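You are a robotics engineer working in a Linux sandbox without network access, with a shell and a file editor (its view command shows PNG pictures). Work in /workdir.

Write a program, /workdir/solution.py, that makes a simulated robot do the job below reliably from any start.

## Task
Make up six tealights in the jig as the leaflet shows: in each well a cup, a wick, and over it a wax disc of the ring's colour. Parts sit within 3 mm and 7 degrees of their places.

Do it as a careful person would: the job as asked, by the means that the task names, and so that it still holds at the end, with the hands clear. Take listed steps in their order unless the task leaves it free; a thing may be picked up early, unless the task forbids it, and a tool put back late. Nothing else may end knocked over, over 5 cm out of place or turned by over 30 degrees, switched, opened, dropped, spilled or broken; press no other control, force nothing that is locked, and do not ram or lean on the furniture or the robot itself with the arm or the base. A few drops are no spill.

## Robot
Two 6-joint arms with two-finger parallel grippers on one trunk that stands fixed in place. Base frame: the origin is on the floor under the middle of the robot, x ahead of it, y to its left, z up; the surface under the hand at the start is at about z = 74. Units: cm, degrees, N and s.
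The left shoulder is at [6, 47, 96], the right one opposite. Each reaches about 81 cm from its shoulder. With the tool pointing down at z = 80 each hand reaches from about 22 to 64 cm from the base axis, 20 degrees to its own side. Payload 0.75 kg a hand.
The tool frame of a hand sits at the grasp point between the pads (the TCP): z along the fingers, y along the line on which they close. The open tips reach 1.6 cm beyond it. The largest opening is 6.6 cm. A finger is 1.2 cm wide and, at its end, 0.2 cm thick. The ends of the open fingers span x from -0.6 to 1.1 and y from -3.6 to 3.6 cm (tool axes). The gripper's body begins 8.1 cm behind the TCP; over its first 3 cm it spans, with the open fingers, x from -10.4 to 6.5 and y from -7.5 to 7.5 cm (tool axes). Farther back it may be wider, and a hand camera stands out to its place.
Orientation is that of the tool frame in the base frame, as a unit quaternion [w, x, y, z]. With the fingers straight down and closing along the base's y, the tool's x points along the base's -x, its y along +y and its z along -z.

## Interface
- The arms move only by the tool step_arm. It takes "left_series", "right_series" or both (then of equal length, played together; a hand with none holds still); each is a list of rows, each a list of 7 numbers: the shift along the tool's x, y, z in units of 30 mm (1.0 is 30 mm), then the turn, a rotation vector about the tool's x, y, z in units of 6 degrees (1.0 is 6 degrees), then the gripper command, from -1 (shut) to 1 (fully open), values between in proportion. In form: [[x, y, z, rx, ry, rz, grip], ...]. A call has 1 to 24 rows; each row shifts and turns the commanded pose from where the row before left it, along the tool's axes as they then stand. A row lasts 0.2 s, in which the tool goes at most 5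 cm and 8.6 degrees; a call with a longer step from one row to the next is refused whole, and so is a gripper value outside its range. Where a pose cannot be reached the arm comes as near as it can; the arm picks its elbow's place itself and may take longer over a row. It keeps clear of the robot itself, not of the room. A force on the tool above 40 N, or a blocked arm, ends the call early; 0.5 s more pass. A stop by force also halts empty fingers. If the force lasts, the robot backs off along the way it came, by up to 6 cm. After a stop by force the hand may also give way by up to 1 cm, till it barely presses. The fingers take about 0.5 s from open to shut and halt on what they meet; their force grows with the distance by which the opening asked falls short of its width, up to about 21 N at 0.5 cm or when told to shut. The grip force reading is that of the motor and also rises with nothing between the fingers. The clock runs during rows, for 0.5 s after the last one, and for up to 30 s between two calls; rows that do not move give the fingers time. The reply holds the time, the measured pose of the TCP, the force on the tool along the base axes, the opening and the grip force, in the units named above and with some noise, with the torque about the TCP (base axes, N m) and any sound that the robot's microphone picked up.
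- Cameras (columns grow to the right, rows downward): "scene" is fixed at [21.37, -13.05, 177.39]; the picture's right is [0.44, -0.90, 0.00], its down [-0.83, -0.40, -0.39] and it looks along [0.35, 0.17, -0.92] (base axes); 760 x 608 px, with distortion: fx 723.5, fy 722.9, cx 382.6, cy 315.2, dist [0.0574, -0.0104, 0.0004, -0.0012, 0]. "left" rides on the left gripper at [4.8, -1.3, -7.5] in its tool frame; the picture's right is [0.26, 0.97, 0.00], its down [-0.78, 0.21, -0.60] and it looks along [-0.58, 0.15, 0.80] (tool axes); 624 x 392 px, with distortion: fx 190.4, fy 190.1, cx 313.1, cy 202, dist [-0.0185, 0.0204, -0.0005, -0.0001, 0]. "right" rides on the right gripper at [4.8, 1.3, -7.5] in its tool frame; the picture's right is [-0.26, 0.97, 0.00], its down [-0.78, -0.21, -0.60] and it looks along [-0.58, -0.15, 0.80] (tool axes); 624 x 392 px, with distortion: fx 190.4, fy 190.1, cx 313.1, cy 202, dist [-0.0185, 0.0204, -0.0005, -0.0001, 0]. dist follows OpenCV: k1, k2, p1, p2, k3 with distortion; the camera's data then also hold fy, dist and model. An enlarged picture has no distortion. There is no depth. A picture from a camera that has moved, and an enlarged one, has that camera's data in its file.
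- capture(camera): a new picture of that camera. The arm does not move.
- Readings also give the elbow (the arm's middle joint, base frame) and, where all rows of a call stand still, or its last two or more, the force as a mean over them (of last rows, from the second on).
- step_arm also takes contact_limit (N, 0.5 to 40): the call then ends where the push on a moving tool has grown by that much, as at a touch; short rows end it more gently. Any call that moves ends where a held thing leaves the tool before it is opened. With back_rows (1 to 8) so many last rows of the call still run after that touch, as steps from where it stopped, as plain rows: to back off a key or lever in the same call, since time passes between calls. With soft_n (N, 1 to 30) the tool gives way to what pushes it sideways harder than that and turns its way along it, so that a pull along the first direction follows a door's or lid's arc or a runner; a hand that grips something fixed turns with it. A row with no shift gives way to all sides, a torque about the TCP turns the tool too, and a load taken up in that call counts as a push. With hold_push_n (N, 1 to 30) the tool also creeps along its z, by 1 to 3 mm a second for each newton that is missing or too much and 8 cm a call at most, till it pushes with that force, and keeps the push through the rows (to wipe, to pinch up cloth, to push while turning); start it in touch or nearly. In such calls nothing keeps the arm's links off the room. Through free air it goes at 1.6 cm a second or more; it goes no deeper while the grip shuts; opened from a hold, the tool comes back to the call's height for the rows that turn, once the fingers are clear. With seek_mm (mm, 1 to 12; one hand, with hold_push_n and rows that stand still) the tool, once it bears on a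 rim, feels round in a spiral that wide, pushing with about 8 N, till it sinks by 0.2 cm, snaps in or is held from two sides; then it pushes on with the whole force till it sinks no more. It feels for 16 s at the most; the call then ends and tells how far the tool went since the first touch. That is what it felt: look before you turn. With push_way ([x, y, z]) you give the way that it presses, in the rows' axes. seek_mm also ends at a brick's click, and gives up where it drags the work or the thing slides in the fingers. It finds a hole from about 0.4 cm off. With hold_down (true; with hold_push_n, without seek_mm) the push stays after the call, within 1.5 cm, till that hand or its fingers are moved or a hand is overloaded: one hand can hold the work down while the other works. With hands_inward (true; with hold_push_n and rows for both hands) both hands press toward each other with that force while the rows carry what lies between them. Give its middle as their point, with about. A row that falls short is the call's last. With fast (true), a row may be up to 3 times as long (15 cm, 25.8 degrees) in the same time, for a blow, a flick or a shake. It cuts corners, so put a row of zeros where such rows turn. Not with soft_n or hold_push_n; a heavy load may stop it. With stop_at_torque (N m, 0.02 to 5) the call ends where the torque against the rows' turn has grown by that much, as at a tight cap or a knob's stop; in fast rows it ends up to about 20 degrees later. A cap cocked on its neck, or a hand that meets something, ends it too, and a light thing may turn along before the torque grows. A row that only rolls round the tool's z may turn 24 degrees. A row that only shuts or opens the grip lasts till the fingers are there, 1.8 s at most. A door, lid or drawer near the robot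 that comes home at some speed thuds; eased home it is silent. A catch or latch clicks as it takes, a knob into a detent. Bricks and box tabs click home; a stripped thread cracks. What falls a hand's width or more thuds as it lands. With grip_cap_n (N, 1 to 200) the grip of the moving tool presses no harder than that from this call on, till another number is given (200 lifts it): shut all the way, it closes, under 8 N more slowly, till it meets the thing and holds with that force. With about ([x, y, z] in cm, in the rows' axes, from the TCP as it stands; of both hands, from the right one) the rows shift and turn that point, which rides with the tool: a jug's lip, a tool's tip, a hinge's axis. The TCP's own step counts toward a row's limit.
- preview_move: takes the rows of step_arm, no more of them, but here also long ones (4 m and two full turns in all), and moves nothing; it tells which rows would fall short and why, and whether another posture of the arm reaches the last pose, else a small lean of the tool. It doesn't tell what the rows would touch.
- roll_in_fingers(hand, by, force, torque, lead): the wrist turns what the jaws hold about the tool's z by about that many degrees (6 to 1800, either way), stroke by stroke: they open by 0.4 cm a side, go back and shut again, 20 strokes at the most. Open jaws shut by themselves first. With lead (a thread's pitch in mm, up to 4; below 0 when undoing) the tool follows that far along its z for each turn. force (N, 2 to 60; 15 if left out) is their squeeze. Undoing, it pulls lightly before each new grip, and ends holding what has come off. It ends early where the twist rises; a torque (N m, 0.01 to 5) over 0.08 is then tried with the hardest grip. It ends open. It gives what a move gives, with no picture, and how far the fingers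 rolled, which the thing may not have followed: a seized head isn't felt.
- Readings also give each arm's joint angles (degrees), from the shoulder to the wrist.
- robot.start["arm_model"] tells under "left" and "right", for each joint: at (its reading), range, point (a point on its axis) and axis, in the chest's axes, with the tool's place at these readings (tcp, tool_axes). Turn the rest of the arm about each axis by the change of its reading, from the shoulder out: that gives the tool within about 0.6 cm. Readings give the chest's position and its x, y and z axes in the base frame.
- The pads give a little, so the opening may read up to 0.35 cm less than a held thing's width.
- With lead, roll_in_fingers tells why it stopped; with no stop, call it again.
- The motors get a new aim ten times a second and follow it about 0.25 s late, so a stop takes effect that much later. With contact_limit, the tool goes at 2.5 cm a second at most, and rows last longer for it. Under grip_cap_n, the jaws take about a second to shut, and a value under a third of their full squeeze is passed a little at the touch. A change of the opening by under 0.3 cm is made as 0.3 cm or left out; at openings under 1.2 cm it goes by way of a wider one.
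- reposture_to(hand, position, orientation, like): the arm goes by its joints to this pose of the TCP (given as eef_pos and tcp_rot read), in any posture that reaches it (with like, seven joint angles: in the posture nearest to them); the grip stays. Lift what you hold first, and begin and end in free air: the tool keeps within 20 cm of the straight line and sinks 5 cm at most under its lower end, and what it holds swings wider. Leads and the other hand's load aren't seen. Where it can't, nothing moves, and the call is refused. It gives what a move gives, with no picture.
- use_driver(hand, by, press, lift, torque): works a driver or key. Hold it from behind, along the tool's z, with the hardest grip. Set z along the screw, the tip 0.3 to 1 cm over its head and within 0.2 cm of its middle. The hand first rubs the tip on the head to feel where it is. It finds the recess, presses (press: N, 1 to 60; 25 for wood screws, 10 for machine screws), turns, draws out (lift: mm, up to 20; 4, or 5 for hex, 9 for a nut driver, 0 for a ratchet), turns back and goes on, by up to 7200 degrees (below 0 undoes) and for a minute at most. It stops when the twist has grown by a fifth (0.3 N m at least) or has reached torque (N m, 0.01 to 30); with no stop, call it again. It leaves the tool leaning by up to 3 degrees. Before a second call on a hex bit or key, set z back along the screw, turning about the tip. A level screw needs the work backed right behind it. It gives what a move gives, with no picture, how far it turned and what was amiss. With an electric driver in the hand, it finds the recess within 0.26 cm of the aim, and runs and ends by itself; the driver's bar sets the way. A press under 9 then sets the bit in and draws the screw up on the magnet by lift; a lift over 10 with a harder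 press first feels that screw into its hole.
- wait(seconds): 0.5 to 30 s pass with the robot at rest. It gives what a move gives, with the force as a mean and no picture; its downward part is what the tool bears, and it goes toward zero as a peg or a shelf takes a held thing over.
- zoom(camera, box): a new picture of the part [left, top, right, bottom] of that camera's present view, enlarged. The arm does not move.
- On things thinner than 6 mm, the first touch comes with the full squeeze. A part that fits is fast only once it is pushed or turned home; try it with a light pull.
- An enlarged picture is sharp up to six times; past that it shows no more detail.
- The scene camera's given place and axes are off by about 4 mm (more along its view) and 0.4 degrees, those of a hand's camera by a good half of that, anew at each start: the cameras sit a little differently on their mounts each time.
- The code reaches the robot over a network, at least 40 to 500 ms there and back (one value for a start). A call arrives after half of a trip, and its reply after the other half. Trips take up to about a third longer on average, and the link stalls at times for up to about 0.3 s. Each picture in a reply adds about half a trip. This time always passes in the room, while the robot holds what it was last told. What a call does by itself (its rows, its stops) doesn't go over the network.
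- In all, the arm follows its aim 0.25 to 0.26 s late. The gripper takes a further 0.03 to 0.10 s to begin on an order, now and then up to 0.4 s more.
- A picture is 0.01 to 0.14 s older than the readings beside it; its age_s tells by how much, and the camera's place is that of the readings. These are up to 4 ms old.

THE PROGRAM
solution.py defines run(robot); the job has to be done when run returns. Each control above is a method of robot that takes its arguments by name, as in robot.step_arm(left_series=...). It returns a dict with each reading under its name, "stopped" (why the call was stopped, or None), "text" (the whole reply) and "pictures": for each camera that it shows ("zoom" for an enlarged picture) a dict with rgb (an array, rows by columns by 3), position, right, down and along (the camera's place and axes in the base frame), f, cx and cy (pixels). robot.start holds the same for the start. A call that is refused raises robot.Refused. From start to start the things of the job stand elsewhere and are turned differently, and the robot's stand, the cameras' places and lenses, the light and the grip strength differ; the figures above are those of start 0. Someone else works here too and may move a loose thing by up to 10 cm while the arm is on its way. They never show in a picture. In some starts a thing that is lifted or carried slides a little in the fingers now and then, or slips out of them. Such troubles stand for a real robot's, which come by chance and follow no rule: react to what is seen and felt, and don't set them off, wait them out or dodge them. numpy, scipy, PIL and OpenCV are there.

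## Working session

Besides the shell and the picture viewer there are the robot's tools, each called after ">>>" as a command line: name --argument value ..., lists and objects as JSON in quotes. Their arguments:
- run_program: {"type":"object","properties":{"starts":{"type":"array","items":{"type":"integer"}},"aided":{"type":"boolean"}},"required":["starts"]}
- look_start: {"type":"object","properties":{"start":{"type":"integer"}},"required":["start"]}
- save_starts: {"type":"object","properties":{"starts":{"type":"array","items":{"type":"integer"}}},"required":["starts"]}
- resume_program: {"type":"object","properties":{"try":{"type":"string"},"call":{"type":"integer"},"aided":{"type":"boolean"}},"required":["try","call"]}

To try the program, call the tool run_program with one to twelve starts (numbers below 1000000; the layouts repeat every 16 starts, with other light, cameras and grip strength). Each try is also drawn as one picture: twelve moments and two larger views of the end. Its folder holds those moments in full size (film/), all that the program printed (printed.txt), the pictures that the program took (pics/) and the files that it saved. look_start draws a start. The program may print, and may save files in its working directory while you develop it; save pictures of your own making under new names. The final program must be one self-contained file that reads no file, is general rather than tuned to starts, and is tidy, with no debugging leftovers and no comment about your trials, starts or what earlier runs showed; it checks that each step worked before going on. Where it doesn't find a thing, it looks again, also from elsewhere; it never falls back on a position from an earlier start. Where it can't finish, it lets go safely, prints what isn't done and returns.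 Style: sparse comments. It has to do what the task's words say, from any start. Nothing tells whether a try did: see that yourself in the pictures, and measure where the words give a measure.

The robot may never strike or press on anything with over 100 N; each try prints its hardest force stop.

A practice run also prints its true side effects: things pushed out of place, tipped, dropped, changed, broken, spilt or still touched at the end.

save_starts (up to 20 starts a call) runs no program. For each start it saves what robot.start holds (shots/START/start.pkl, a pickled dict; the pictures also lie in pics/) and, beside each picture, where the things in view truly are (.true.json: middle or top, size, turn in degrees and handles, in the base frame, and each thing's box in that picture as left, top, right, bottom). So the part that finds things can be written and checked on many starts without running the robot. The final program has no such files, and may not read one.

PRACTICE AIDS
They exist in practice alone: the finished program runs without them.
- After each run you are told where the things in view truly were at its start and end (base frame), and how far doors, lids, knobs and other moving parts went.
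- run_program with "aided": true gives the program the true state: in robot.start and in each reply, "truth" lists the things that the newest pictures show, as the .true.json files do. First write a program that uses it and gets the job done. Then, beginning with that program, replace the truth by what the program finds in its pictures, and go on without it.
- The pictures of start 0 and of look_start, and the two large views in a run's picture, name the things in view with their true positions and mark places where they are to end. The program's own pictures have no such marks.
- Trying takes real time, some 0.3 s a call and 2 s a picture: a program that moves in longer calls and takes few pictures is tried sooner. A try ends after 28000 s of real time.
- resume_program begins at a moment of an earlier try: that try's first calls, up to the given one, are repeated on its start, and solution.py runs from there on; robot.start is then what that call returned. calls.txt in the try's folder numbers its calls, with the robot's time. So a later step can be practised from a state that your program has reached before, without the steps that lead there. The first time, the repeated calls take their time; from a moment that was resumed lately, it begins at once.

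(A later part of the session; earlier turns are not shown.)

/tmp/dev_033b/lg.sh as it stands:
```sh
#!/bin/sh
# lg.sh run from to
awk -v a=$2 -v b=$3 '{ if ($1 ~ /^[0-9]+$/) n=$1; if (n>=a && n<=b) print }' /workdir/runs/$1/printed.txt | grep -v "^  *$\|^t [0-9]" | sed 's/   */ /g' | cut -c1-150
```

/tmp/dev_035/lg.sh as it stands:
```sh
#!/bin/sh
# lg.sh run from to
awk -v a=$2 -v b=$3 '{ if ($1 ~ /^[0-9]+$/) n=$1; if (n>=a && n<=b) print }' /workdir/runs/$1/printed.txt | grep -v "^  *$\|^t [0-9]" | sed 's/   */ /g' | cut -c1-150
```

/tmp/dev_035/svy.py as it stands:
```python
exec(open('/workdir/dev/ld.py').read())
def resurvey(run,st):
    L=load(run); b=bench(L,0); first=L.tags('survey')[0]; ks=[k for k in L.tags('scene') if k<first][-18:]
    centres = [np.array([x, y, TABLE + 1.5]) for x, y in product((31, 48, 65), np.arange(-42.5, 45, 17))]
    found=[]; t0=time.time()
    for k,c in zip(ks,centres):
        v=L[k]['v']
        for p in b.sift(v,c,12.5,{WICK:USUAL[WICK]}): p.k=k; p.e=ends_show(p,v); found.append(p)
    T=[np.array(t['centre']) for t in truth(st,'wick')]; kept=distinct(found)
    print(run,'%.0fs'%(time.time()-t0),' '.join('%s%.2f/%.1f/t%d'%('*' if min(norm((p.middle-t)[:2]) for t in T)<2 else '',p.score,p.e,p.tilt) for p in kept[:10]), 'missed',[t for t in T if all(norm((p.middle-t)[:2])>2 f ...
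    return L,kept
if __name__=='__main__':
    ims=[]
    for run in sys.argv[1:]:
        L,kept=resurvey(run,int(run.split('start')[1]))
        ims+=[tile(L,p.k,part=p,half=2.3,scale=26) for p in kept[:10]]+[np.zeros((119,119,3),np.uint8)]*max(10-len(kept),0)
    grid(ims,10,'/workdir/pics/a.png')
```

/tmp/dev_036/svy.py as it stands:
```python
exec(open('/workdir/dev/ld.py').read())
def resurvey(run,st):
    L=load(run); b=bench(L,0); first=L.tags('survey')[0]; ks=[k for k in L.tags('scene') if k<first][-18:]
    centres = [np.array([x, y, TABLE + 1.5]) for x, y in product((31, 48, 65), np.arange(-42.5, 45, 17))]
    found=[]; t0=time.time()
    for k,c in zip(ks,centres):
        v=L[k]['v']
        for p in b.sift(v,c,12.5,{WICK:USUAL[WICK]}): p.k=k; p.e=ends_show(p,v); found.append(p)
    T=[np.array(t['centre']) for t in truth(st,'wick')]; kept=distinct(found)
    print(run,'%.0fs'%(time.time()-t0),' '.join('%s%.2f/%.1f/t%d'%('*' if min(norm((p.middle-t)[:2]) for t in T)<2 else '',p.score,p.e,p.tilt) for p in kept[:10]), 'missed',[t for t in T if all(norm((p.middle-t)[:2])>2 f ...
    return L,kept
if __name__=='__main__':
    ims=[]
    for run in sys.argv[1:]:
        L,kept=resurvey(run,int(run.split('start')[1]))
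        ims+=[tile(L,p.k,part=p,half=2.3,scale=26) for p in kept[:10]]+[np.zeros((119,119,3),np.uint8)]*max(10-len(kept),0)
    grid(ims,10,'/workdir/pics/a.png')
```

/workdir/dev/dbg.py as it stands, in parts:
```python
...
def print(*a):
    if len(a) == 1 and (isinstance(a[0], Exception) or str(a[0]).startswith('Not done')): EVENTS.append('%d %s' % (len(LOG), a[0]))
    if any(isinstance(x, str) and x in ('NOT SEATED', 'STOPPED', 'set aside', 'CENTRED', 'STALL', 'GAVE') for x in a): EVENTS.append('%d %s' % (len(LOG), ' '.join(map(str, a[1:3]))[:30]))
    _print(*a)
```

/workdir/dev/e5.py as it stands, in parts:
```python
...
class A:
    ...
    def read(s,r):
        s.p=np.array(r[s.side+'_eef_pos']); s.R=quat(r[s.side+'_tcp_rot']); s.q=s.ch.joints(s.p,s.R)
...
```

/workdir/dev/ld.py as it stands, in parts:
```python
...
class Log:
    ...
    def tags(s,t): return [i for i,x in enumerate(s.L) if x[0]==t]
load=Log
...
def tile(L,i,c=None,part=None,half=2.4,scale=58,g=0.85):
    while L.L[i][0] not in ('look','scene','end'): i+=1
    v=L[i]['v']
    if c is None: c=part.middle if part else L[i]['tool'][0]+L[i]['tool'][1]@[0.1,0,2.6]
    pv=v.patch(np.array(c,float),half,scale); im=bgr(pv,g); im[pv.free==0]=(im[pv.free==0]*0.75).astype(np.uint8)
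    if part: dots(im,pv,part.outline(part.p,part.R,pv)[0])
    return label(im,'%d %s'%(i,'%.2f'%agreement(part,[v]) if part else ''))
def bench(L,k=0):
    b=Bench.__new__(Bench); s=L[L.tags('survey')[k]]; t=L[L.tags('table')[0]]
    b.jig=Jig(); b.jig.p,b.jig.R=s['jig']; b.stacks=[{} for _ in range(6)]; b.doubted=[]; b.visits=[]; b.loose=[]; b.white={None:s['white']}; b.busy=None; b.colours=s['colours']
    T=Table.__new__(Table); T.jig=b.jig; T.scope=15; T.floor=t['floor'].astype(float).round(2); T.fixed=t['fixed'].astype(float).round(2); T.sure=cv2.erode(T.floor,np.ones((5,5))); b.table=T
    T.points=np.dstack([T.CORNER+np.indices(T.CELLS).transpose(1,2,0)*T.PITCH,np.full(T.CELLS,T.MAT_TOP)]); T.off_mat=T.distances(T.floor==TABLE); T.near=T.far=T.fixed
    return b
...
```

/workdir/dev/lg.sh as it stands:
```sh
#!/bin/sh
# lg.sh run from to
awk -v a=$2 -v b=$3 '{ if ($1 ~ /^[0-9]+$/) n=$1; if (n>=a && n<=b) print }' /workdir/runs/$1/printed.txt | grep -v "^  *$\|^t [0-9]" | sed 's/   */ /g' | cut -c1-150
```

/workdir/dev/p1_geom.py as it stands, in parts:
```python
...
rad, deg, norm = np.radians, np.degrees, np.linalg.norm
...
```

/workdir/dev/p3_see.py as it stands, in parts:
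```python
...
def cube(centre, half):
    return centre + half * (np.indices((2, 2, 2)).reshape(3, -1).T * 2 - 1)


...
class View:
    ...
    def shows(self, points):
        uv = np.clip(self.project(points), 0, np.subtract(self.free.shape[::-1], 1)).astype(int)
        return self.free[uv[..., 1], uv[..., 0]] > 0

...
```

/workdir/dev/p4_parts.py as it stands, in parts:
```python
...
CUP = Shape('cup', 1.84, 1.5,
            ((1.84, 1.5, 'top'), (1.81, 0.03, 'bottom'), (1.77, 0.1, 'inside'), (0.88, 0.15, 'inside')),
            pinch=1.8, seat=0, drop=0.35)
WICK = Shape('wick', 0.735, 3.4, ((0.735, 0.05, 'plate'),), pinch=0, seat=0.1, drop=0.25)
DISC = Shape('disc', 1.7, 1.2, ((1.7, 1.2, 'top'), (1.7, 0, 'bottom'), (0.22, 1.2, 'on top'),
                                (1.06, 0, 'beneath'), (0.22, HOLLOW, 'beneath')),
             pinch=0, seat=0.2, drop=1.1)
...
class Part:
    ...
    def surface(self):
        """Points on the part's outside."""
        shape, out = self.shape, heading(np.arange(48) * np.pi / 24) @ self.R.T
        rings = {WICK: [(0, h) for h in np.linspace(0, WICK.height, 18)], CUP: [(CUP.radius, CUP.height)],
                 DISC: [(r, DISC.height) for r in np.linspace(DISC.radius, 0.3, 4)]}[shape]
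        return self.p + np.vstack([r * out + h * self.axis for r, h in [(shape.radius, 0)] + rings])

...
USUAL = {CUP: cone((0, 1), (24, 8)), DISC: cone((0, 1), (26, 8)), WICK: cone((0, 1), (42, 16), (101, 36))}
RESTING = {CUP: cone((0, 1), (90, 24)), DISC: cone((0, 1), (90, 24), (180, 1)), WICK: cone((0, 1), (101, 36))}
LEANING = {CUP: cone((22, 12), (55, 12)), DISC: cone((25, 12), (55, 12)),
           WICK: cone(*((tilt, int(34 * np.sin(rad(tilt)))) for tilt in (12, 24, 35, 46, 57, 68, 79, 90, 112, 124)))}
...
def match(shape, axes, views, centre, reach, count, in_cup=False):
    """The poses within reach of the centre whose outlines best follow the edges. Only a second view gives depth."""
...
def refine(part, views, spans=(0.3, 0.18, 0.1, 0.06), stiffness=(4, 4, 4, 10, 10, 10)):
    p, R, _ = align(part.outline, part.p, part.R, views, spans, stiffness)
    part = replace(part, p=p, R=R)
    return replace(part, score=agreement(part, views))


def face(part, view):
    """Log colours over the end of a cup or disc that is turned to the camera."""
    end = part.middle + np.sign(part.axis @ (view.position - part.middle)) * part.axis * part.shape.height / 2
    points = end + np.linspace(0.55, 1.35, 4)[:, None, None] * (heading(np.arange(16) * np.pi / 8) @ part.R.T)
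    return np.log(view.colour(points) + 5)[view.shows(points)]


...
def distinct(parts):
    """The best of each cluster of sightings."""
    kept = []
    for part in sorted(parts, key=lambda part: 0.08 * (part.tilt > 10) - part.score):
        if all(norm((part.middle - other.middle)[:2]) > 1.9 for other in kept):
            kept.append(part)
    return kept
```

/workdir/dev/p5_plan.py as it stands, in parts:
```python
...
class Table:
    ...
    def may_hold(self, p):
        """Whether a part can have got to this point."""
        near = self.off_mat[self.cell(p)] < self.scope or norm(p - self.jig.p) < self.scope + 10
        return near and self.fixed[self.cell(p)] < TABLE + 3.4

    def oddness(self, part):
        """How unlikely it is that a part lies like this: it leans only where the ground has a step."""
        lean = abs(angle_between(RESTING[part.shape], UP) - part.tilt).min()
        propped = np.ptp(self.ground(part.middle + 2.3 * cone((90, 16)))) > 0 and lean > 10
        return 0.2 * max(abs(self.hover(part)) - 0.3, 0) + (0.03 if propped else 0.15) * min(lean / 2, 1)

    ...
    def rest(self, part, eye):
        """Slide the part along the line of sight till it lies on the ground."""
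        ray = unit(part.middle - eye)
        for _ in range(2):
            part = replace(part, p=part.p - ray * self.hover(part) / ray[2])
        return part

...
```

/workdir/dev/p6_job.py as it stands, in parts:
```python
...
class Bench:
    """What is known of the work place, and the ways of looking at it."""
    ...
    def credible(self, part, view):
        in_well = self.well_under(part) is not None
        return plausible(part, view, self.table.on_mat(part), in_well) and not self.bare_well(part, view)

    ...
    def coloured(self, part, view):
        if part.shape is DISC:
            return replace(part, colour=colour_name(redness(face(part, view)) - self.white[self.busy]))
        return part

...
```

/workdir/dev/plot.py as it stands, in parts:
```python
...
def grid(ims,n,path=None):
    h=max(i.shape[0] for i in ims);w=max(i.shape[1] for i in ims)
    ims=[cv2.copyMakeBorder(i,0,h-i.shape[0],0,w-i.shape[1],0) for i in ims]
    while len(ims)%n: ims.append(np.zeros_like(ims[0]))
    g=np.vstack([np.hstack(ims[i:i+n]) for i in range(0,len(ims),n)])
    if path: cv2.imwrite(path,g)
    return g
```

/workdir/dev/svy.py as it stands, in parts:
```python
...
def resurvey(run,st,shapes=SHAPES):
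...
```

```bash
cd /workdir && cat > /tmp/w5.py <<'E'
exec(open('/workdir/dev/ld.py').read())
L=load('065_start92')
for i in L.tags('survey')[:4]:
    print(i,[p for p in L[i]['loose'] if p.shape is CUP or p.colour=='cream'])
ims=[tile(L,i,part=L[173]['part']) for i in (171,172)]+[tile(L,i,part=L[273]['part']) for i in (271,272)]
c=L[273]['part']
for i in L.tags('scene')+L.tags('look'):
    if i<250:
        v=L[i]['v']
        if v.shows(c.surface()).all() and (i>190 or i<30) and v.f/norm(v.position-c.p)>12: ims.append(tile(L,i,c=c.middle))
grid(ims[:18],6,'/tmp/a.png')
print([ (i,L.L[i][0]) for i in range(120,126)])
E
python3 /tmp/w5.py; tail -n +1 runs/065_start92/printed.txt | grep -n "survey\|no cup" | head; sh dev/lg.sh 065_start92 497 530 | head -12
```

```text
21 [<cdisc [ 51.38 -16.9   74.94] t1@-166 s0.94>, <cdisc [ 67.84 -13.98  74.95] t2@178 s0.93>, <cup [41.08 16.79 74.24] t8@-91 s0.74>, <cup [45.83 19.96 74.97] t2@171 s0.73>, <cup [46.99 28.48 74.96] t2@-162 s0.71>, <cup [54.25 27.59 74.94] t1@-122 s0.68>, <cup [47.95 35.41 74.96] t2@-159 s0.67>, <cup [69.16 31.94 74.77] t25@-176 s0.43>]
144 [<cdisc [ 51.38 -16.9   74.94] t1@-176 s0.94>, <cdisc [ 67.84 -13.98  74.95] t2@178 s0.93>, <cup [54.19 27.64 74.96] t2@-153 s0.70>, <cup [52.22 22.85 74.95] t2@-146 s0.69>, <cup [ 51.27 -14.16  76.38] t54@84 s0.54>]
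194 [<cdisc [ 51.38 -16.9   74.94] t1@-176 s0.94>, <cdisc [ 67.86 -13.98  74.95] t2@180 s0.93>, <cup [68.72 31.77 75.74] t29@-140 s0.44>]
270 [<cdisc [ 51.38 -16.9   74.94] t1@-176 s0.94>, <cdisc [ 67.86 -13.98  74.95] t2@180 s0.93>, <cup [68.72 31.77 75.74] t29@-140 s0.44>]
[(120, 'look'), (121, 'claim'), (122, 'look'), (123, 'look'), (124, 'scene'), (125, 'scene')]
1:  21    12 survey [48.91  4.82 76.2 ] 9.31 [5, 6, 6] [6, 6, 6]
59:no cup there
60: 144   569 survey [32.66  0.13 76.2 ] 14.47 [3, 6, 6] [3, 6, 6]
82: 194   730 survey [32.66  0.13 76.2 ] 14.47 [0, 6, 6] [1, 6, 6]
84: 270   996 survey [32.66  0.13 76.2 ] 14.47 [0, 6, 6] [1, 6, 6]
252: 517  1916 survey [32.65  0.13 76.2 ] 14.48 [0, 0, 1] [0, 0, 1]
274:white [ 0.   -0.04 -0.01] t 2110 placed 18 events: 124 no cup there; 174 the right hand is held up; 250 a cup is not in sight; 322 SA; 443 SA; 452 SA; 468 GAVE d; 497 the right hand is held up
 497 1894 grasp right tilt 30 beta 30 [0.74 0. 2.18] q [ 29. 11. -25. 0. 44. -2.] room [0.38]
the right hand is held up
 517 1916 survey [32.65 0.13 76.2 ] 14.48 [0, 0, 1] [0, 0, 1]
 520 1959 ident <cdisc [ 67.85 -13.94 74.83] t0@-122 s0.85> hover -0.07
 521 1959 grasp right tilt 30 beta 30 [0.74 0. 2.18] q [ 29. 11. -25. 1. 44. -3.] room [0.38]
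 521 1972 settle [1.3 0.9 2.1] (0.1, 0.06, 6) [0.4, 0.9, -2.8]
 523 1979 held [1.39 0.01 2.49] beta 31 d [0.42 0.01 0.21] 1.1 deg s0.70 w 3.27
 528 1990 held [1.38 0.01 2.53] beta 31 d [-0.01 -0. 0.03] 0.2 deg s0.71 w 3.27
 530 1990 jig d [-0.07 0. 0.02] -0.02 deg q0.76
 530 1990 SEATED 5 <wick [38.17 5.1 75.67] t0@-113 s0.59> off [ 0.09 0.07 -0. ]
```

View /tmp/a.png

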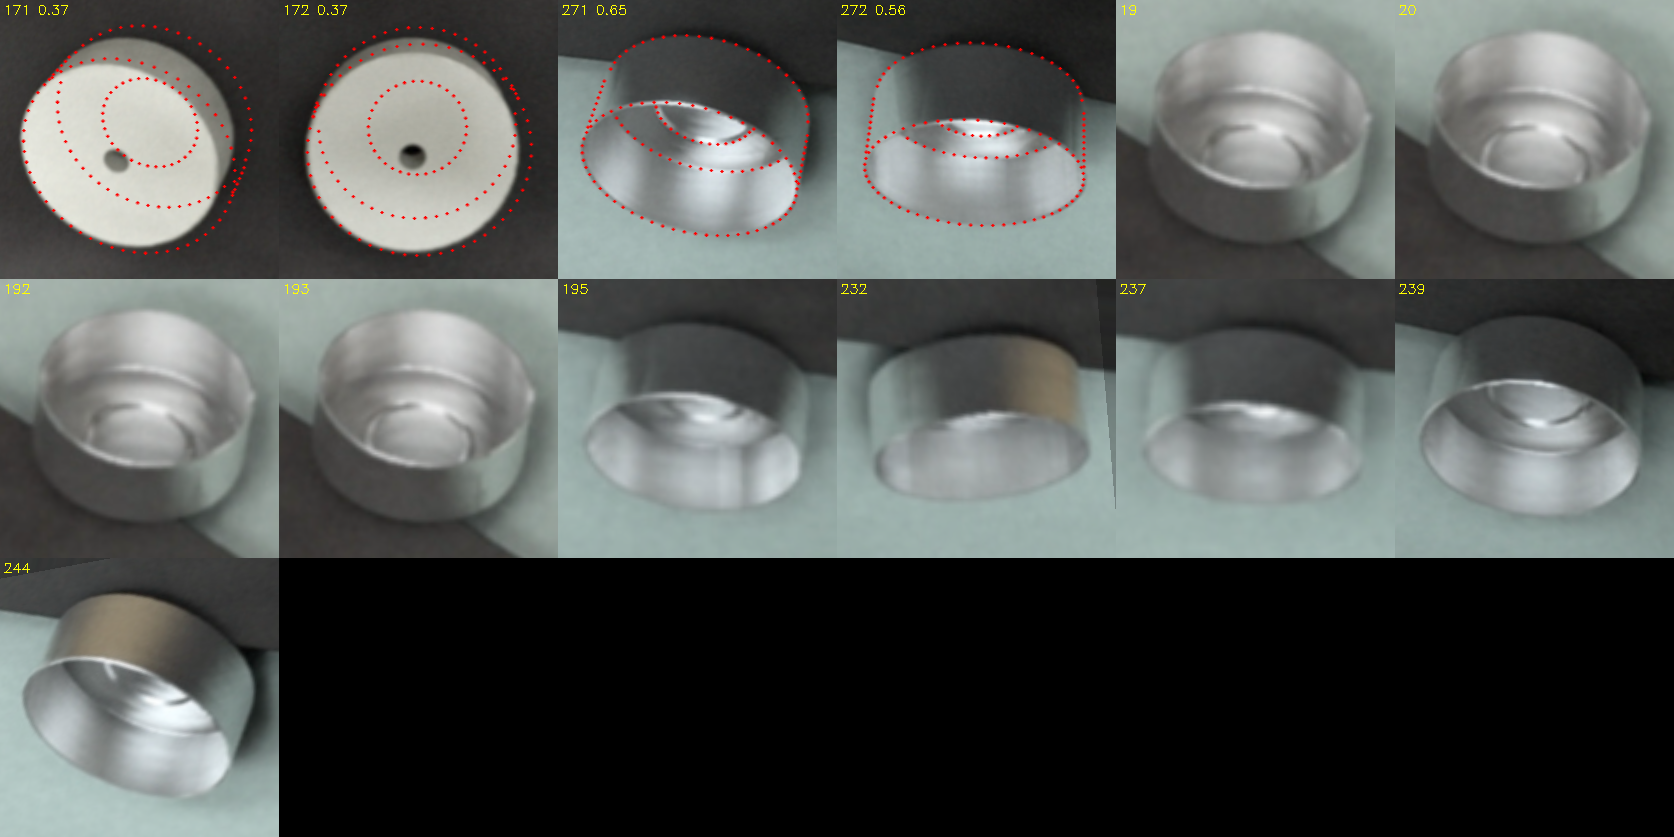

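```bash
cd /workdir && cat > /tmp/w6.py <<'E'
exec(open('/workdir/dev/ld.py').read())
L=load('065_start92'); b=bench(L,2); c=L[273]['part']
axes=np.vstack([RESTING[CUP],LEANING[CUP]])
for i,ax,reach in ((195,axes,7.5),(239,axes,7.5),(244,axes,7.5),(19,USUAL[CUP],12.5),(192,USUAL[CUP],12.5),(143,USUAL[CUP],12.5)):
    v=L[i]['v'] if L.L[i][0] in('look','scene') else L[i-1]['v']
    ray=v.axes[:,2]; 
    cen=c.middle+[1,1,0]
    print(i,'true',refine(c,[v]))
    g=match(CUP,ax[:1],[v],cen,reach,int(.7*reach))+match(CUP,ax[1:],[v],cen,reach,int(1.5*reach))
    for x in g:
        p=b.table.rest(x,v.position)
        if norm(p.middle-c.middle)<3:
            r=refine(p,[v],stiffness=(4,4,400,30,30,30)); q=b.table.rest(r,v.position)
            print('   ',x,p,r,q,b.table.may_hold(p.p),b.credible(q,v),'%.2f'%b.table.oddness(q))
E
python3 /tmp/w6.py
```

```text
195 true <cup [68.71 32.1  74.37] t21@-8 s0.50>
    <cup [69.24 32.17 73.88] t0@0 s0.22> <cup [68.46 32.23 74.9 ] t0@0 s0.22> <cup [68.28 32.21 74.9 ] t6@-17 s0.22> <cup [68.35 32.2  74.81] t6@-17 s0.22> True True 0.15
    <cup [68.49 32.08 74.63] t90@0 s0.35> <cup [67.57 32.16 75.84] t90@0 s0.35> <cup [67.51 32.09 75.84] t84@-4 s0.41> <cup [67.52 32.09 75.83] t84@-4 s0.41> True False 0.15
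    <cup [69.41 31.98 75.39] t90@0 s0.25> <cup [69.03 32.01 75.84] t90@0 s0.25> <cup [68.94 32.05 75.84] t83@-7 s0.34> <cup [68.95 32.05 75.82] t83@-7 s0.34> True True 0.15
239 true <cup [68.72 32.06 74.38] t19@-4 s0.62>
    <cup [69.35 31.97 73.96] t0@0 s0.22> <cup [69.32 31.97 74.  ] t0@0 s0.22> <cup [69.24 31.93 74.  ] t5@50 s0.24> <cup [68.7  31.93 74.85] t5@50 s0.24> True True 0.15
    <cup [69.21 31.25 74.18] t55@90 s0.35> <cup [68.01 31.26 76.1 ] t55@90 s0.35> <cup [68.07 31.33 76.09] t57@88 s0.19> <cup [67.93 31.33 76.32] t57@88 s0.19> True True 0.03
    <cup [68.04 33.12 73.84] t55@30 s0.27> <cup [66.64 32.91 76.29] t55@30 s0.27> <cup [66.58 32.96 76.29] t57@25 s0.20> <cup [66.49 32.94 76.45] t57@25 s0.20> True True 0.03
    <cup [69.48 34.54 74.98] t55@0 s0.26> <cup [69.1  34.45 75.51] t55@0 s0.26> <cup [69.06 34.43 75.51] t55@2 s0.22> <cup [69.06 34.43 75.51] t55@2 s0.22> True True 0.03
244 true <cup [68.64 32.11 74.55] t19@-5 s0.70>
    <cup [68.7  32.61 73.8 ] t0@0 s0.27> <cup [68.07 33.13 74.9 ] t0@0 s0.27> <cup [68.01 33.   74.9 ] t5@-41 s0.34> <cup [67.99 33.03 74.95] t5@-41 s0.34> True True 0.15
    <cup [68.53 31.51 74.2 ] t0@0 s0.12> <cup [68.13 31.9  74.9 ] t0@0 s0.12> <cup [68.05 31.98 74.9 ] t7@-73 s0.13> <cup [67.97 32.07 75.05] t7@-73 s0.13> True True 0.15
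    <cup [68.27 32.42 74.96] t90@-30 s0.48> <cup [67.34 33.22 76.49] t90@-30 s0.48> <cup [67.43 33.29 76.49] t86@-30 s0.40> <cup [67.28 33.42 76.73] t86@-30 s0.40> True True 0.15
    <cup [67.25 31.84 74.  ] t55@-30 s0.23> <cup [66.01 33.13 76.41] t55@-30 s0.23> <cup [66.06 33.03 76.41] t53@-34 s0.30> <cup [66.08 33.01 76.37] t53@-34 s0.30> True True 0.03
    <cup [69.18 31.99 75.78] t90@-30 s0.22> <cup [69.14 32.03 75.84] t90@-30 s0.22> <cup [69.   32.1  75.84] t83@-28 s0.41> <cup [69.01 32.09 75.83] t83@-28 s0.41> True True 0.15
19 true <cup [68.68 32.07 74.42] t19@-7 s0.54>
    <cup [69.5  32.15 73.9 ] t0@0 s0.31> <cup [69.46 32.11 74.  ] t0@0 s0.31> <cup [69.43 32.18 74.  ] t5@-22 s0.30> <cup [69.37 32.12 74.16] t5@-22 s0.30> True True 0.15
    <cup [68.48 31.84 73.35] t0@0 s0.15> <cup [67.85 31.27 74.9 ] t0@0 s0.15> <cup [67.85 31.22 74.9 ] t7@39 s0.22> <cup [67.81 31.19 74.99] t7@39 s0.22> True True 0.15
    <cup [69.37 32.49 73.87] t24@-135 s0.40> <cup [68.69 31.88 75.49] t24@-135 s0.40> <cup [68.81 31.87 75.49] t29@-139 s0.48> <cup [68.71 31.77 75.75] t29@-139 s0.48> True True 0.03
    <cup [70.26 31.37 73.86] t24@180 s0.25> <cup [69.88 31.04 74.75] t24@180 s0.25> <cup [69.84 31.18 74.75] t26@177 s0.23> <cup [69.81 31.16 74.81] t26@177 s0.23> True True 0.03
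    <cup [67.87 31.89 73.3 ] t24@0 s0.21> <cup [67.22 31.3  74.9 ] t24@0 s0.21> <cup [67.25 31.29 74.9 ] t25@3 s0.28> <cup [67.2  31.24 75.04] t25@3 s0.28> True True 0.03
    <cup [70.44 32.43 74.48] t24@-45 s0.18> <cup [70.32 32.33 74.75] t24@-45 s0.18> <cup [70.31 32.35 74.75] t25@-44 s0.15> <cup [70.29 32.33 74.79] t25@-44 s0.15> True True 0.15
192 true <cup [68.69 32.07 74.42] t19@-7 s0.53>
    <cup [69.5  32.15 73.9 ] t0@0 s0.31> <cup [69.46 32.11 74.  ] t0@0 s0.31> <cup [69.43 32.12 74.  ] t4@-1 s0.32> <cup [69.37 32.06 74.14] t4@-1 s0.32> True True 0.15
    <cup [69.37 32.49 73.87] t24@-135 s0.41> <cup [68.69 31.88 75.49] t24@-135 s0.41> <cup [68.79 31.86 75.49] t28@-138 s0.47> <cup [68.7  31.78 75.73] t28@-138 s0.47> True True 0.03
    <cup [70.24 31.62 73.9 ] t24@-135 s0.25> <cup [69.88 31.3  74.75] t24@-135 s0.25> <cup [69.85 31.38 74.75] t23@-131 s0.17> <cup [69.86 31.39 74.72] t23@-131 s0.17> True True 0.15
    <cup [67.87 31.89 73.3 ] t24@0 s0.22> <cup [67.22 31.3  74.9 ] t24@0 s0.22> <cup [67.26 31.25 74.9 ] t25@6 s0.28> <cup [67.18 31.18 75.08] t25@6 s0.28> True True 0.03
    <cup [70.46 32.54 74.54] t24@-45 s0.17> <cup [70.37 32.46 74.75] t24@-45 s0.17> <cup [70.32 32.4  74.75] t26@-37 s0.13> <cup [70.31 32.38 74.79] t26@-37 s0.13> True True 0.15
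143 true <cup [68.69 32.05 74.44] t19@-5 s0.55>
    <cup [69.5  32.15 73.9 ] t0@0 s0.32> <cup [69.46 32.11 74.  ] t0@0 s0.32> <cup [69.39 32.06 74.  ] t6@9 s0.36> <cup [69.31 31.99 74.18] t6@9 s0.36> True True 0.15
    <cup [68.48 31.84 73.35] t0@0 s0.17> <cup [67.85 31.27 74.9 ] t0@0 s0.17> <cup [67.86 31.3  74.9 ] t6@21 s0.18> <cup [67.85 31.29 74.92] t6@21 s0.18> True True 0.15
    <cup [70.09 31.13 73.76] t0@0 s0.13> <cup [69.99 31.04 74.  ] t0@0 s0.13> <cup [69.92 31.1  74.  ] t1@39 s0.06> <cup [69.91 31.09 74.03] t1@39 s0.06> True True 0.07
    <cup [69.41 32.41 73.85] t24@-135 s0.40> <cup [68.75 31.82 75.43] t24@-135 s0.40> <cup [68.84 31.85 75.43] t29@-141 s0.41> <cup [68.71 31.73 75.75] t29@-141 s0.41> True True 0.03
    <cup [67.87 31.89 73.3 ] t24@0 s0.24> <cup [67.22 31.3  74.9 ] t24@0 s0.24> <cup [67.22 31.31 74.9 ] t25@4 s0.25> <cup [67.16 31.25 75.06] t25@4 s0.25> True True 0.03
    <cup [70.3  31.29 73.85] t24@180 s0.23> <cup [69.92 30.96 74.75] t24@180 s0.23> <cup [69.86 31.01 74.75] t24@175 s0.16> <cup [69.86 31.01 74.75] t24@175 s0.16> True True 0.15
    <cup [70.44 32.43 74.48] t24@-45 s0.17> <cup [70.32 32.33 74.75] t24@-45 s0.17> <cup [70.29 32.41 74.75] t27@-44 s0.16> <cup [70.26 32.38 74.83] t27@-44 s0.16> True True 0.15
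    <cup [70.14 32.94 74.53] t24@135 s0.14> <cup [70.05 32.86 74.75] t24@135 s0.14> <cup [70.04 32.86 74.75] t23@127 s0.14> <cup [70.05 32.87 74.73] t23@127 s0.14> True True 0.15
```

```bash
cd /workdir && nproc; ls runs/*/log.pkl | wc -l; ls runs/0{39,40,41,44,58,65}*/log.pkl | wc -l; cat dev/svy.py; sed -n '/^def align/,/^class Jig/p' dev/p3_see.py | head -70
```

```text
2
128
59
exec(open('/workdir/dev/ld.py').read())
def resurvey(run,st,shapes=SHAPES):
    L=load(run); b=bench(L,0); first=L.tags('survey')[0]; ks=[k for k in L.tags('scene') if k<first][-18:]
    centres = [np.array([x, y, TABLE + 1.5]) for x, y in product((31, 48, 65), np.arange(-42.5, 45, 17))]
    found=[]; t0=time.time()
    for k,c in zip(ks,centres):
        v=L[k]['v']
        for p in b.sift(v,c,12.5,{s:USUAL[s] for s in shapes}): p.k=k; found.append(p)
    kept=distinct([p for p in found if not b.accounted(p)]); out=[]
    for s in shapes:
        T=[np.array(t['centre']) for t in truth(st,s.name)]; K=sorted([p for p in kept if p.shape is s],key=lambda p:-p.score)
        out.append(s.name[0].upper()+' '+' '.join('%s%d%s'%('*' if min(norm((p.middle-t)[:2]) for t in T)<2 else '',100*p.score,'t%d'%p.tilt if p.tilt>8 else '') for p in K[:9])+''.join(' MISS%s'%t for t in T if all(norm((p.middle-t)[:2])>2 for p in K)))
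    print(run[:3],run[9:],'%.0fs'%(time.time()-t0),' | '.join(out),flush=True)
    return L,kept
if __name__=='__main__':
    for run in sys.argv[1:]: resurvey(run,int(run.split('start')[1]))
def align(outline, p, R, views, spans, stiffness):
    """Move a thing's pose till its outline lies on the edges in the views. Also gives the share that matched."""
    p0, R0, stiffness = p, R, np.diag(stiffness)
    for span in spans:
        slopes, offsets, weights = [], [], []
        for view in views:
            points, tangents, polarity = outline(p, R, view)
            if len(points):
                normals = unit(np.cross(points - view.position, tangents))
                offset, contrast = view.edges(points, normals, span, polarity)
                slopes.append(np.hstack([normals, np.cross(points - p, normals)]))
                offsets.append(offset)
                weights.append(np.clip((contrast - 5) / 15, 0, 1))
        if not slopes:
            return p, R, 0.0
        J, offset, weight = np.vstack(slopes), np.concatenate(offsets), np.concatenate(weights)
        drift, x = np.r_[p - p0, rotvec(R @ R0.T)], np.zeros(6)
        for scale in span * np.array([0.6, 0.3, 0.2, 0.15]):
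            w = weight / (1 + ((offset - J @ x) / scale) ** 2) / span ** 2
            x = np.linalg.solve((J.T * w) @ J + stiffness, (J.T * w) @ offset - stiffness @ drift)
        p, R = p + x[:3], turn(x[3:]) @ R
    return p, R, float(np.mean(weight * np.exp(-((offset - J @ x) / (0.4 * span)) ** 2)))


class Scene:
    """The fixed camera."""

    def __init__(self, robot):
        self.robot, self.lens = robot, robot.start['pictures']['scene']
        self.position, self.axes = np.array(self.lens['position'], float), camera_axes(self.lens)

    def look(self, points):
        reply = self.robot.zoom(camera='scene', box=frame(self.lens, self.position, self.axes, points))
        return View.of(reply['pictures']['zoom'], self.position, self.axes)

    def level(self, p, R, height):
        """Correct the camera's place so that a flat thing seen at this pose lies level at that height."""
        spin = swing(R[:, 2], UP)
        ray = spin @ (p - self.position)
        self.position, self.axes = self.position + ray * ((height - self.position[2]) / ray[2] - 1), spin @ self.axes
        return self.position + ray, spin @ R


# ---------------------------------------------------------------- the jig

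class Jig:
```

```bash
cd /workdir && cat > /tmp/w7.py <<'E'
import sys
mode=sys.argv[1]; sys.argv=sys.argv[:1]
exec(open('/workdir/dev/svy.py').read())
cv2.setNumThreads(1)
def sift(self, view, centre, reach, axes):
    def grounded(guesses):
        parts = [self.table.rest(guess, view.position) for guess in guesses if guess.score > (0.4 if shape is WICK else 0.15)]
        return [self.table.rest(refine(part, [view], stiffness=(4, 4, 400, 30, 30, 30)), view.position) for part in parts if self.table.may_hold(part.p)]
    fits = []
    for shape in axes:
        found = grounded(match(shape, axes[shape][:1], [view], centre, reach, int(0.7 * reach)) + match(shape, axes[shape][1:], [view], centre, reach, int((2.5 if shape is WICK else 1.5) * reach)))
        for fit in distinct(found)[:int(0.7*reach)]:
            if shape is CUP and 0.25 < fit.score < 0.6:
                found += grounded(match(shape, LEANING[shape], [view], fit.middle, 1.2, 5))
        fits += found
    return [self.coloured(fit, view) for fit in fits if fit.score > 0.35 and self.credible(fit, view)]
if mode=='new': Bench.sift=sift
for r in sorted(glob.glob('/workdir/runs/058_*')+glob.glob('/workdir/runs/065_*')):
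    r=os.path.basename(r)
    if os.path.exists(f'/workdir/runs/{r}/log.pkl'): resurvey(r,int(r.split('start')[1]),(CUP,DISC))
E
export OMP_NUM_THREADS=1 OPENBLAS_NUM_THREADS=1; (python3 /tmp/w7.py old > /tmp/old.txt 2>&1 & python3 /tmp/w7.py new > /tmp/new.txt 2>&1; wait); paste -d'\n' /tmp/old.txt /tmp/new.txt | sed 's/| D.*//' ; sed 's/.*| D//' /tmp/old.txt
```

```text
058 64 11s C *70t26 69 *67 *66t23 *61 *61t20 
058 64 13s C *70t26 69 *67 *66t23 *61 *61t20 
058 65 11s C 71 *71 *70 *68 *62t18 *60t18 
058 65 12s C 71 *71 *70 *68 *66t16 *62t16 36t54 
058 66 10s C *72 *70 *70 69 *67 *67 
058 66 13s C *72 *70 *70 69 *67 *67 
058 70 12s C *77t12 72 *69 *68t18 *67 *62t22 
058 70 13s C *77t12 72 *69 *68t18 *67 *62t22 
058 71 10s C *79 *76 *73 *73 67t20 *63t22 
058 71 11s C *79 *76 *73 *73 67t20 *63t23 55t55 54t55 53t55 
058 72 10s C 70 *70 *69 *69 *64 *50t9 
058 72 11s C 70 *70 *69 *69 *65t15 *64 
058 74 9s C *72 *72 *72t11 *68t23 67t24 *65 
058 74 11s C *72 *72 *72t11 70t23 *68t23 *65 35t59 
058 75 10s C *81 *77 76 *69 *69t27 *68 45t22 
058 75 13s C *81 *77 76 *69 *69t27 *68 45t22 45t58 
058 76 10s C 74 *73 *71t9 *71 *71 *51t25 
058 76 11s C 74 *73 *71t9 *71 *71 *60t19 
058 78 9s C 75t21 *72t22 *69 *69t23 *67 *63t19 
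058 78 10s C 75t21 *72t22 *69 *69t23 *67 *63t19 
058 79 9s C *73 *73 71 *69t20 *68 *64 
058 79 11s C *73 *73 71 *69t20 *68 *64 
065 100 9s C *73 71 *69 *69 *69 *49t25 
065 100 12s C *73 71 *69 *69 *69 *59t21 
065 101 10s C *71 *70 *69t22 *66t28 65 *56t16 35t23 
065 101 12s C *71 *70 *69t22 *66t28 65 *57t15 38t24 
065 102 9s C 73 *72 *72 *72t8 *63t18 *63t19 35t19 35 
065 102 12s C 73 *72 *72 *72t8 *63t18 *63t19 35t19 35 
065 103 9s C *71 *71 70t20 *68 *66 *64t23 
065 103 11s C *71 *71 70t20 *68 *66 *64t23 
065 104 9s C *77 *74 74 *74 *64 *58t18 36t22 
065 104 11s C *77 *74 74 *74 *64 *62t16 40t55 
065 92 10s C *73 *71 *71 68 *66 *47t29 
065 92 13s C *73 *71 *71 68 *66 *59t19 
065 94 10s C *73 73t23 *70 *68t22 *68t23 *62t19 
065 94 13s C *73 73t23 *70 *68t22 *68t23 *62t19 
065 95 9s C *73 *71t21 *71 71 *68 *68 
065 95 11s C *73 *71t21 *71 71 *68 *68 35t56 
065 96 9s C 68 *67 *66 *64t26 *64t23 *62t18 
065 96 11s C 68 *67 *66 *64t26 *64t23 *63t18 
065 97 10s C *68 *68t9 67 *62 43t21 *35t24 *35t19 
065 97 11s C *68 *68t9 67 *62 *55t16 *53t16 43t21 
065 98 9s C *70 69 *69 *69 *68 *68 
065 98 11s C *70 69 *69 *69 *68 *68 
065 99 10s C 75 *74 *73t21 *72 *69t8 *67 
065 99 11s C 75 *74 *73t21 *72 *69t8 *67 
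 93 *93 *92 *92 *84t24 *84 63t26 61t26 61t26
 93 *93 *92 *90t25 *83t8 *74t9 59t26 58t25 58t24
 93 *93 *92 *90t8 *89 *84t27 57t24 55t24 55t27
 93 *93 *92 *83t35 *80t27 *79t19 62t27 60t28 60t26
 *93 93 *91 *91 *91 *84 60t22 58t25 57t29
 93 *93 *93 *93 *91 *87t23
 93 *93 *93 *92 *92 *90
 *92 92 *92 *90 *87 *85 57t32
 93 *93 *92 *91t9 *89 *87t12
 *93 *92 *91 *91 *90 84 58t27 58t27 58t22
 93 *92 *89t29 *89 *87 *84t35
 93 *93 *92 *92 *91 *90
 92 *92 *89 *88 *87t8 *84t24
 93 *93 *93 *85t27 *84t35 *79t20 60t22 60t23 60t28
 *93 93 *92 *92 *90 *84 56t21 55t25
 *93 93 *93 *92 *92 *82 39
 93 *92 *92 *90 *89 *87t12 55t24
 *93 *92t11 *91 *90 *88 87
 93 *93 *88 *86t31 *85 *85t35 60t24 59t21 58t22
 93 *92 *91 *91 *84 *83t25
 93 *93 *92 *89t20 *80t17 58t27 56t23 56t27 MISS[ 55.4 -11.3  75.3]
 *93t8 92 *92 *89 *89 *83t24 57t23 55t25
 *93 93 *93 *93 *92 *86t28 59t22 59t22 58t24
```

```bash
cd /workdir && cat > /tmp/w8.py <<'E'
exec(open('/workdir/dev/ld.py').read())
L=load('065_start97'); b=bench(L,0); c=np.array([55.4,-11.3,75.3]); ims=[]
for k in L.tags('survey'): print(k,[p for p in L[k]['loose'] if p.colour=='red'])
for i in L.tags('scene')[:60]:
    v=L[i]['v']
    if v.shows(cube(c,1.8)).all() and v.f>2000:
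        g=match(DISC,USUAL[DISC],[v],c,1.2,4)
        fits=[b.table.rest(refine(b.table.rest(x,v.position),[v],stiffness=(4,4,400,30,30,30)),v.position) for x in g]
        f=max(fits,key=lambda f:f.score)
        col=face(f,v); print(i,g[0],f,np.subtract(*np.percentile(col[:,1],(88,12))),np.subtract(*np.percentile(col[:,0],(88,12))),np.exp(col.mean(0)),b.credible(f,v))
        ims.append(tile(L,i,part=f,half=3,scale=45))
grid(ims,6,'/tmp/a.png')
E
python3 /tmp/w8.py
```

```text
21 [<rdisc [ 41.35 -12.06  74.6 ] t21@128 s0.89>, <rdisc [ 55.27 -11.87  74.68] t24@98 s0.86>]
125 [<rdisc [ 41.15 -11.94  74.67] t10@111 s0.84>, <rdisc [ 55.18 -11.95  74.73] t26@92 s0.88>]
216 [<rdisc [ 41.15 -11.94  74.67] t10@111 s0.84>, <rdisc [ 55.18 -11.94  74.73] t26@92 s0.88>]
360 [<rdisc [ 55.18 -11.94  74.73] t26@92 s0.88>]
1 <disc [ 55.53 -11.87  74.76] t26@90 s0.79> <disc [ 55.58 -11.84  74.72] t25@93 s0.88> 0.09040512084960906 0.05454742431640547 [193.26  86.62  82.95] False
11 <disc [ 55.17 -11.93  74.65] t26@90 s0.79> <disc [ 55.19 -11.94  74.73] t25@92 s0.88> 0.092083835601807 0.0607196617126462 [193.52  86.94  83.1 ] False
17 <disc [ 55.17 -11.93  74.65] t26@90 s0.79> <disc [ 55.19 -11.94  74.73] t26@92 s0.88> 0.08021339416503892 0.06332729339599652 [192.92  86.62  82.82] False
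115 <disc [ 55.17 -11.93  74.65] t26@90 s0.79> <disc [ 55.19 -11.95  74.74] t26@92 s0.88> 0.03407363891601545 0.016062011718750213 [199.96  91.08  87.09] True
121 <disc [ 55.17 -11.93  74.65] t26@90 s0.79> <disc [ 55.19 -11.94  74.73] t25@92 s0.88> 0.04047945022583033 0.016705818176269815 [199.91  91.15  87.36] True
206 <disc [ 55.17 -11.93  74.65] t26@90 s0.79> <disc [ 55.19 -11.94  74.74] t26@92 s0.88> 0.028128910064697088 0.016947307586669957 [199.76  90.87  86.79] True
```

View /tmp/a.png

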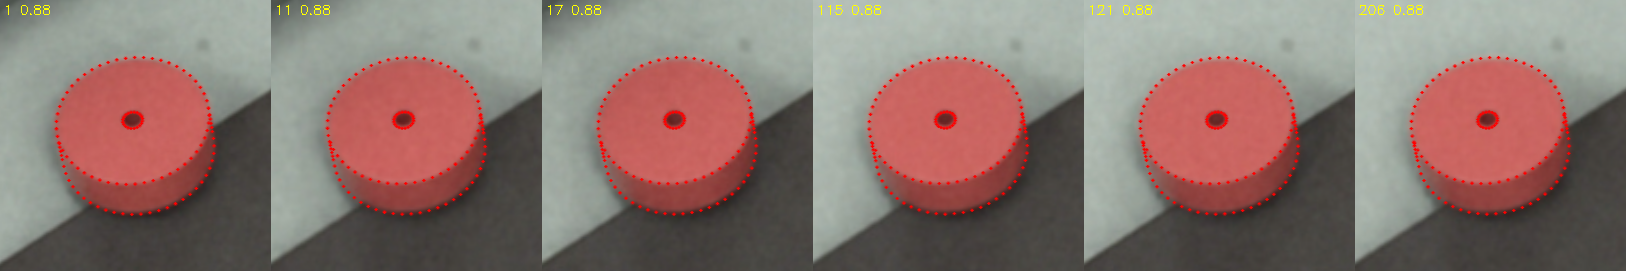

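```bash
cd /workdir && cat > /tmp/w9.py <<'E'
exec(open('/workdir/dev/ld.py').read())
def sp(f,v): return np.subtract(*np.percentile(face(f,v)[:,1],(88,12)))
C=[];D=[];G=[]
for r in sorted(glob.glob('/workdir/runs/0[456][458]_*/log.pkl')):
    L=Log.__new__(Log); L.L=pickle.load(open(r,'rb'))
    if not L.tags('survey'): continue
    k=L.tags('survey')[0]; loose=L[k]['loose']
    V=[L[i]['v'] for i in L.tags('scene') if i<k][-18:]
    for p in loose:
        if p.shape is WICK or p.score<.55: continue
        vs=[v for v in V if v.shows(p.surface()).all()]
        if not vs: continue
        v=vs[0]
        (C if p.shape is CUP else D).append(sp(p,v))
        if p.shape is CUP: G.append(max(refine(g,[v],stiffness=(4,4,400,30,30,30)).score for g in match(DISC,USUAL[DISC],[v],p.middle,1.2,2)))
for n,x in zip('CDG',(C,D,G)): print(n,len(x),np.sort(x)[:8],np.median(x),np.sort(x)[-8:])
E
python3 /tmp/w9.py
```

```text
C 214 [0.08 0.09 0.1  0.1  0.1  0.11 0.11 0.12] 0.5583471202850347 [0.72 0.72 0.73 0.73 0.73 0.77 0.81 0.9 ]
D 228 [0.   0.   0.   0.   0.01 0.01 0.01 0.01] 0.016793012619018555 [0.05 0.06 0.06 0.06 0.07 0.07 0.08 0.1 ]
G 214 [0.28 0.31 0.32 0.32 0.32 0.33 0.33 0.33] 0.591846538635646 [0.71 0.74 0.74 0.74 0.75 0.78 0.79 0.8 ]
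```

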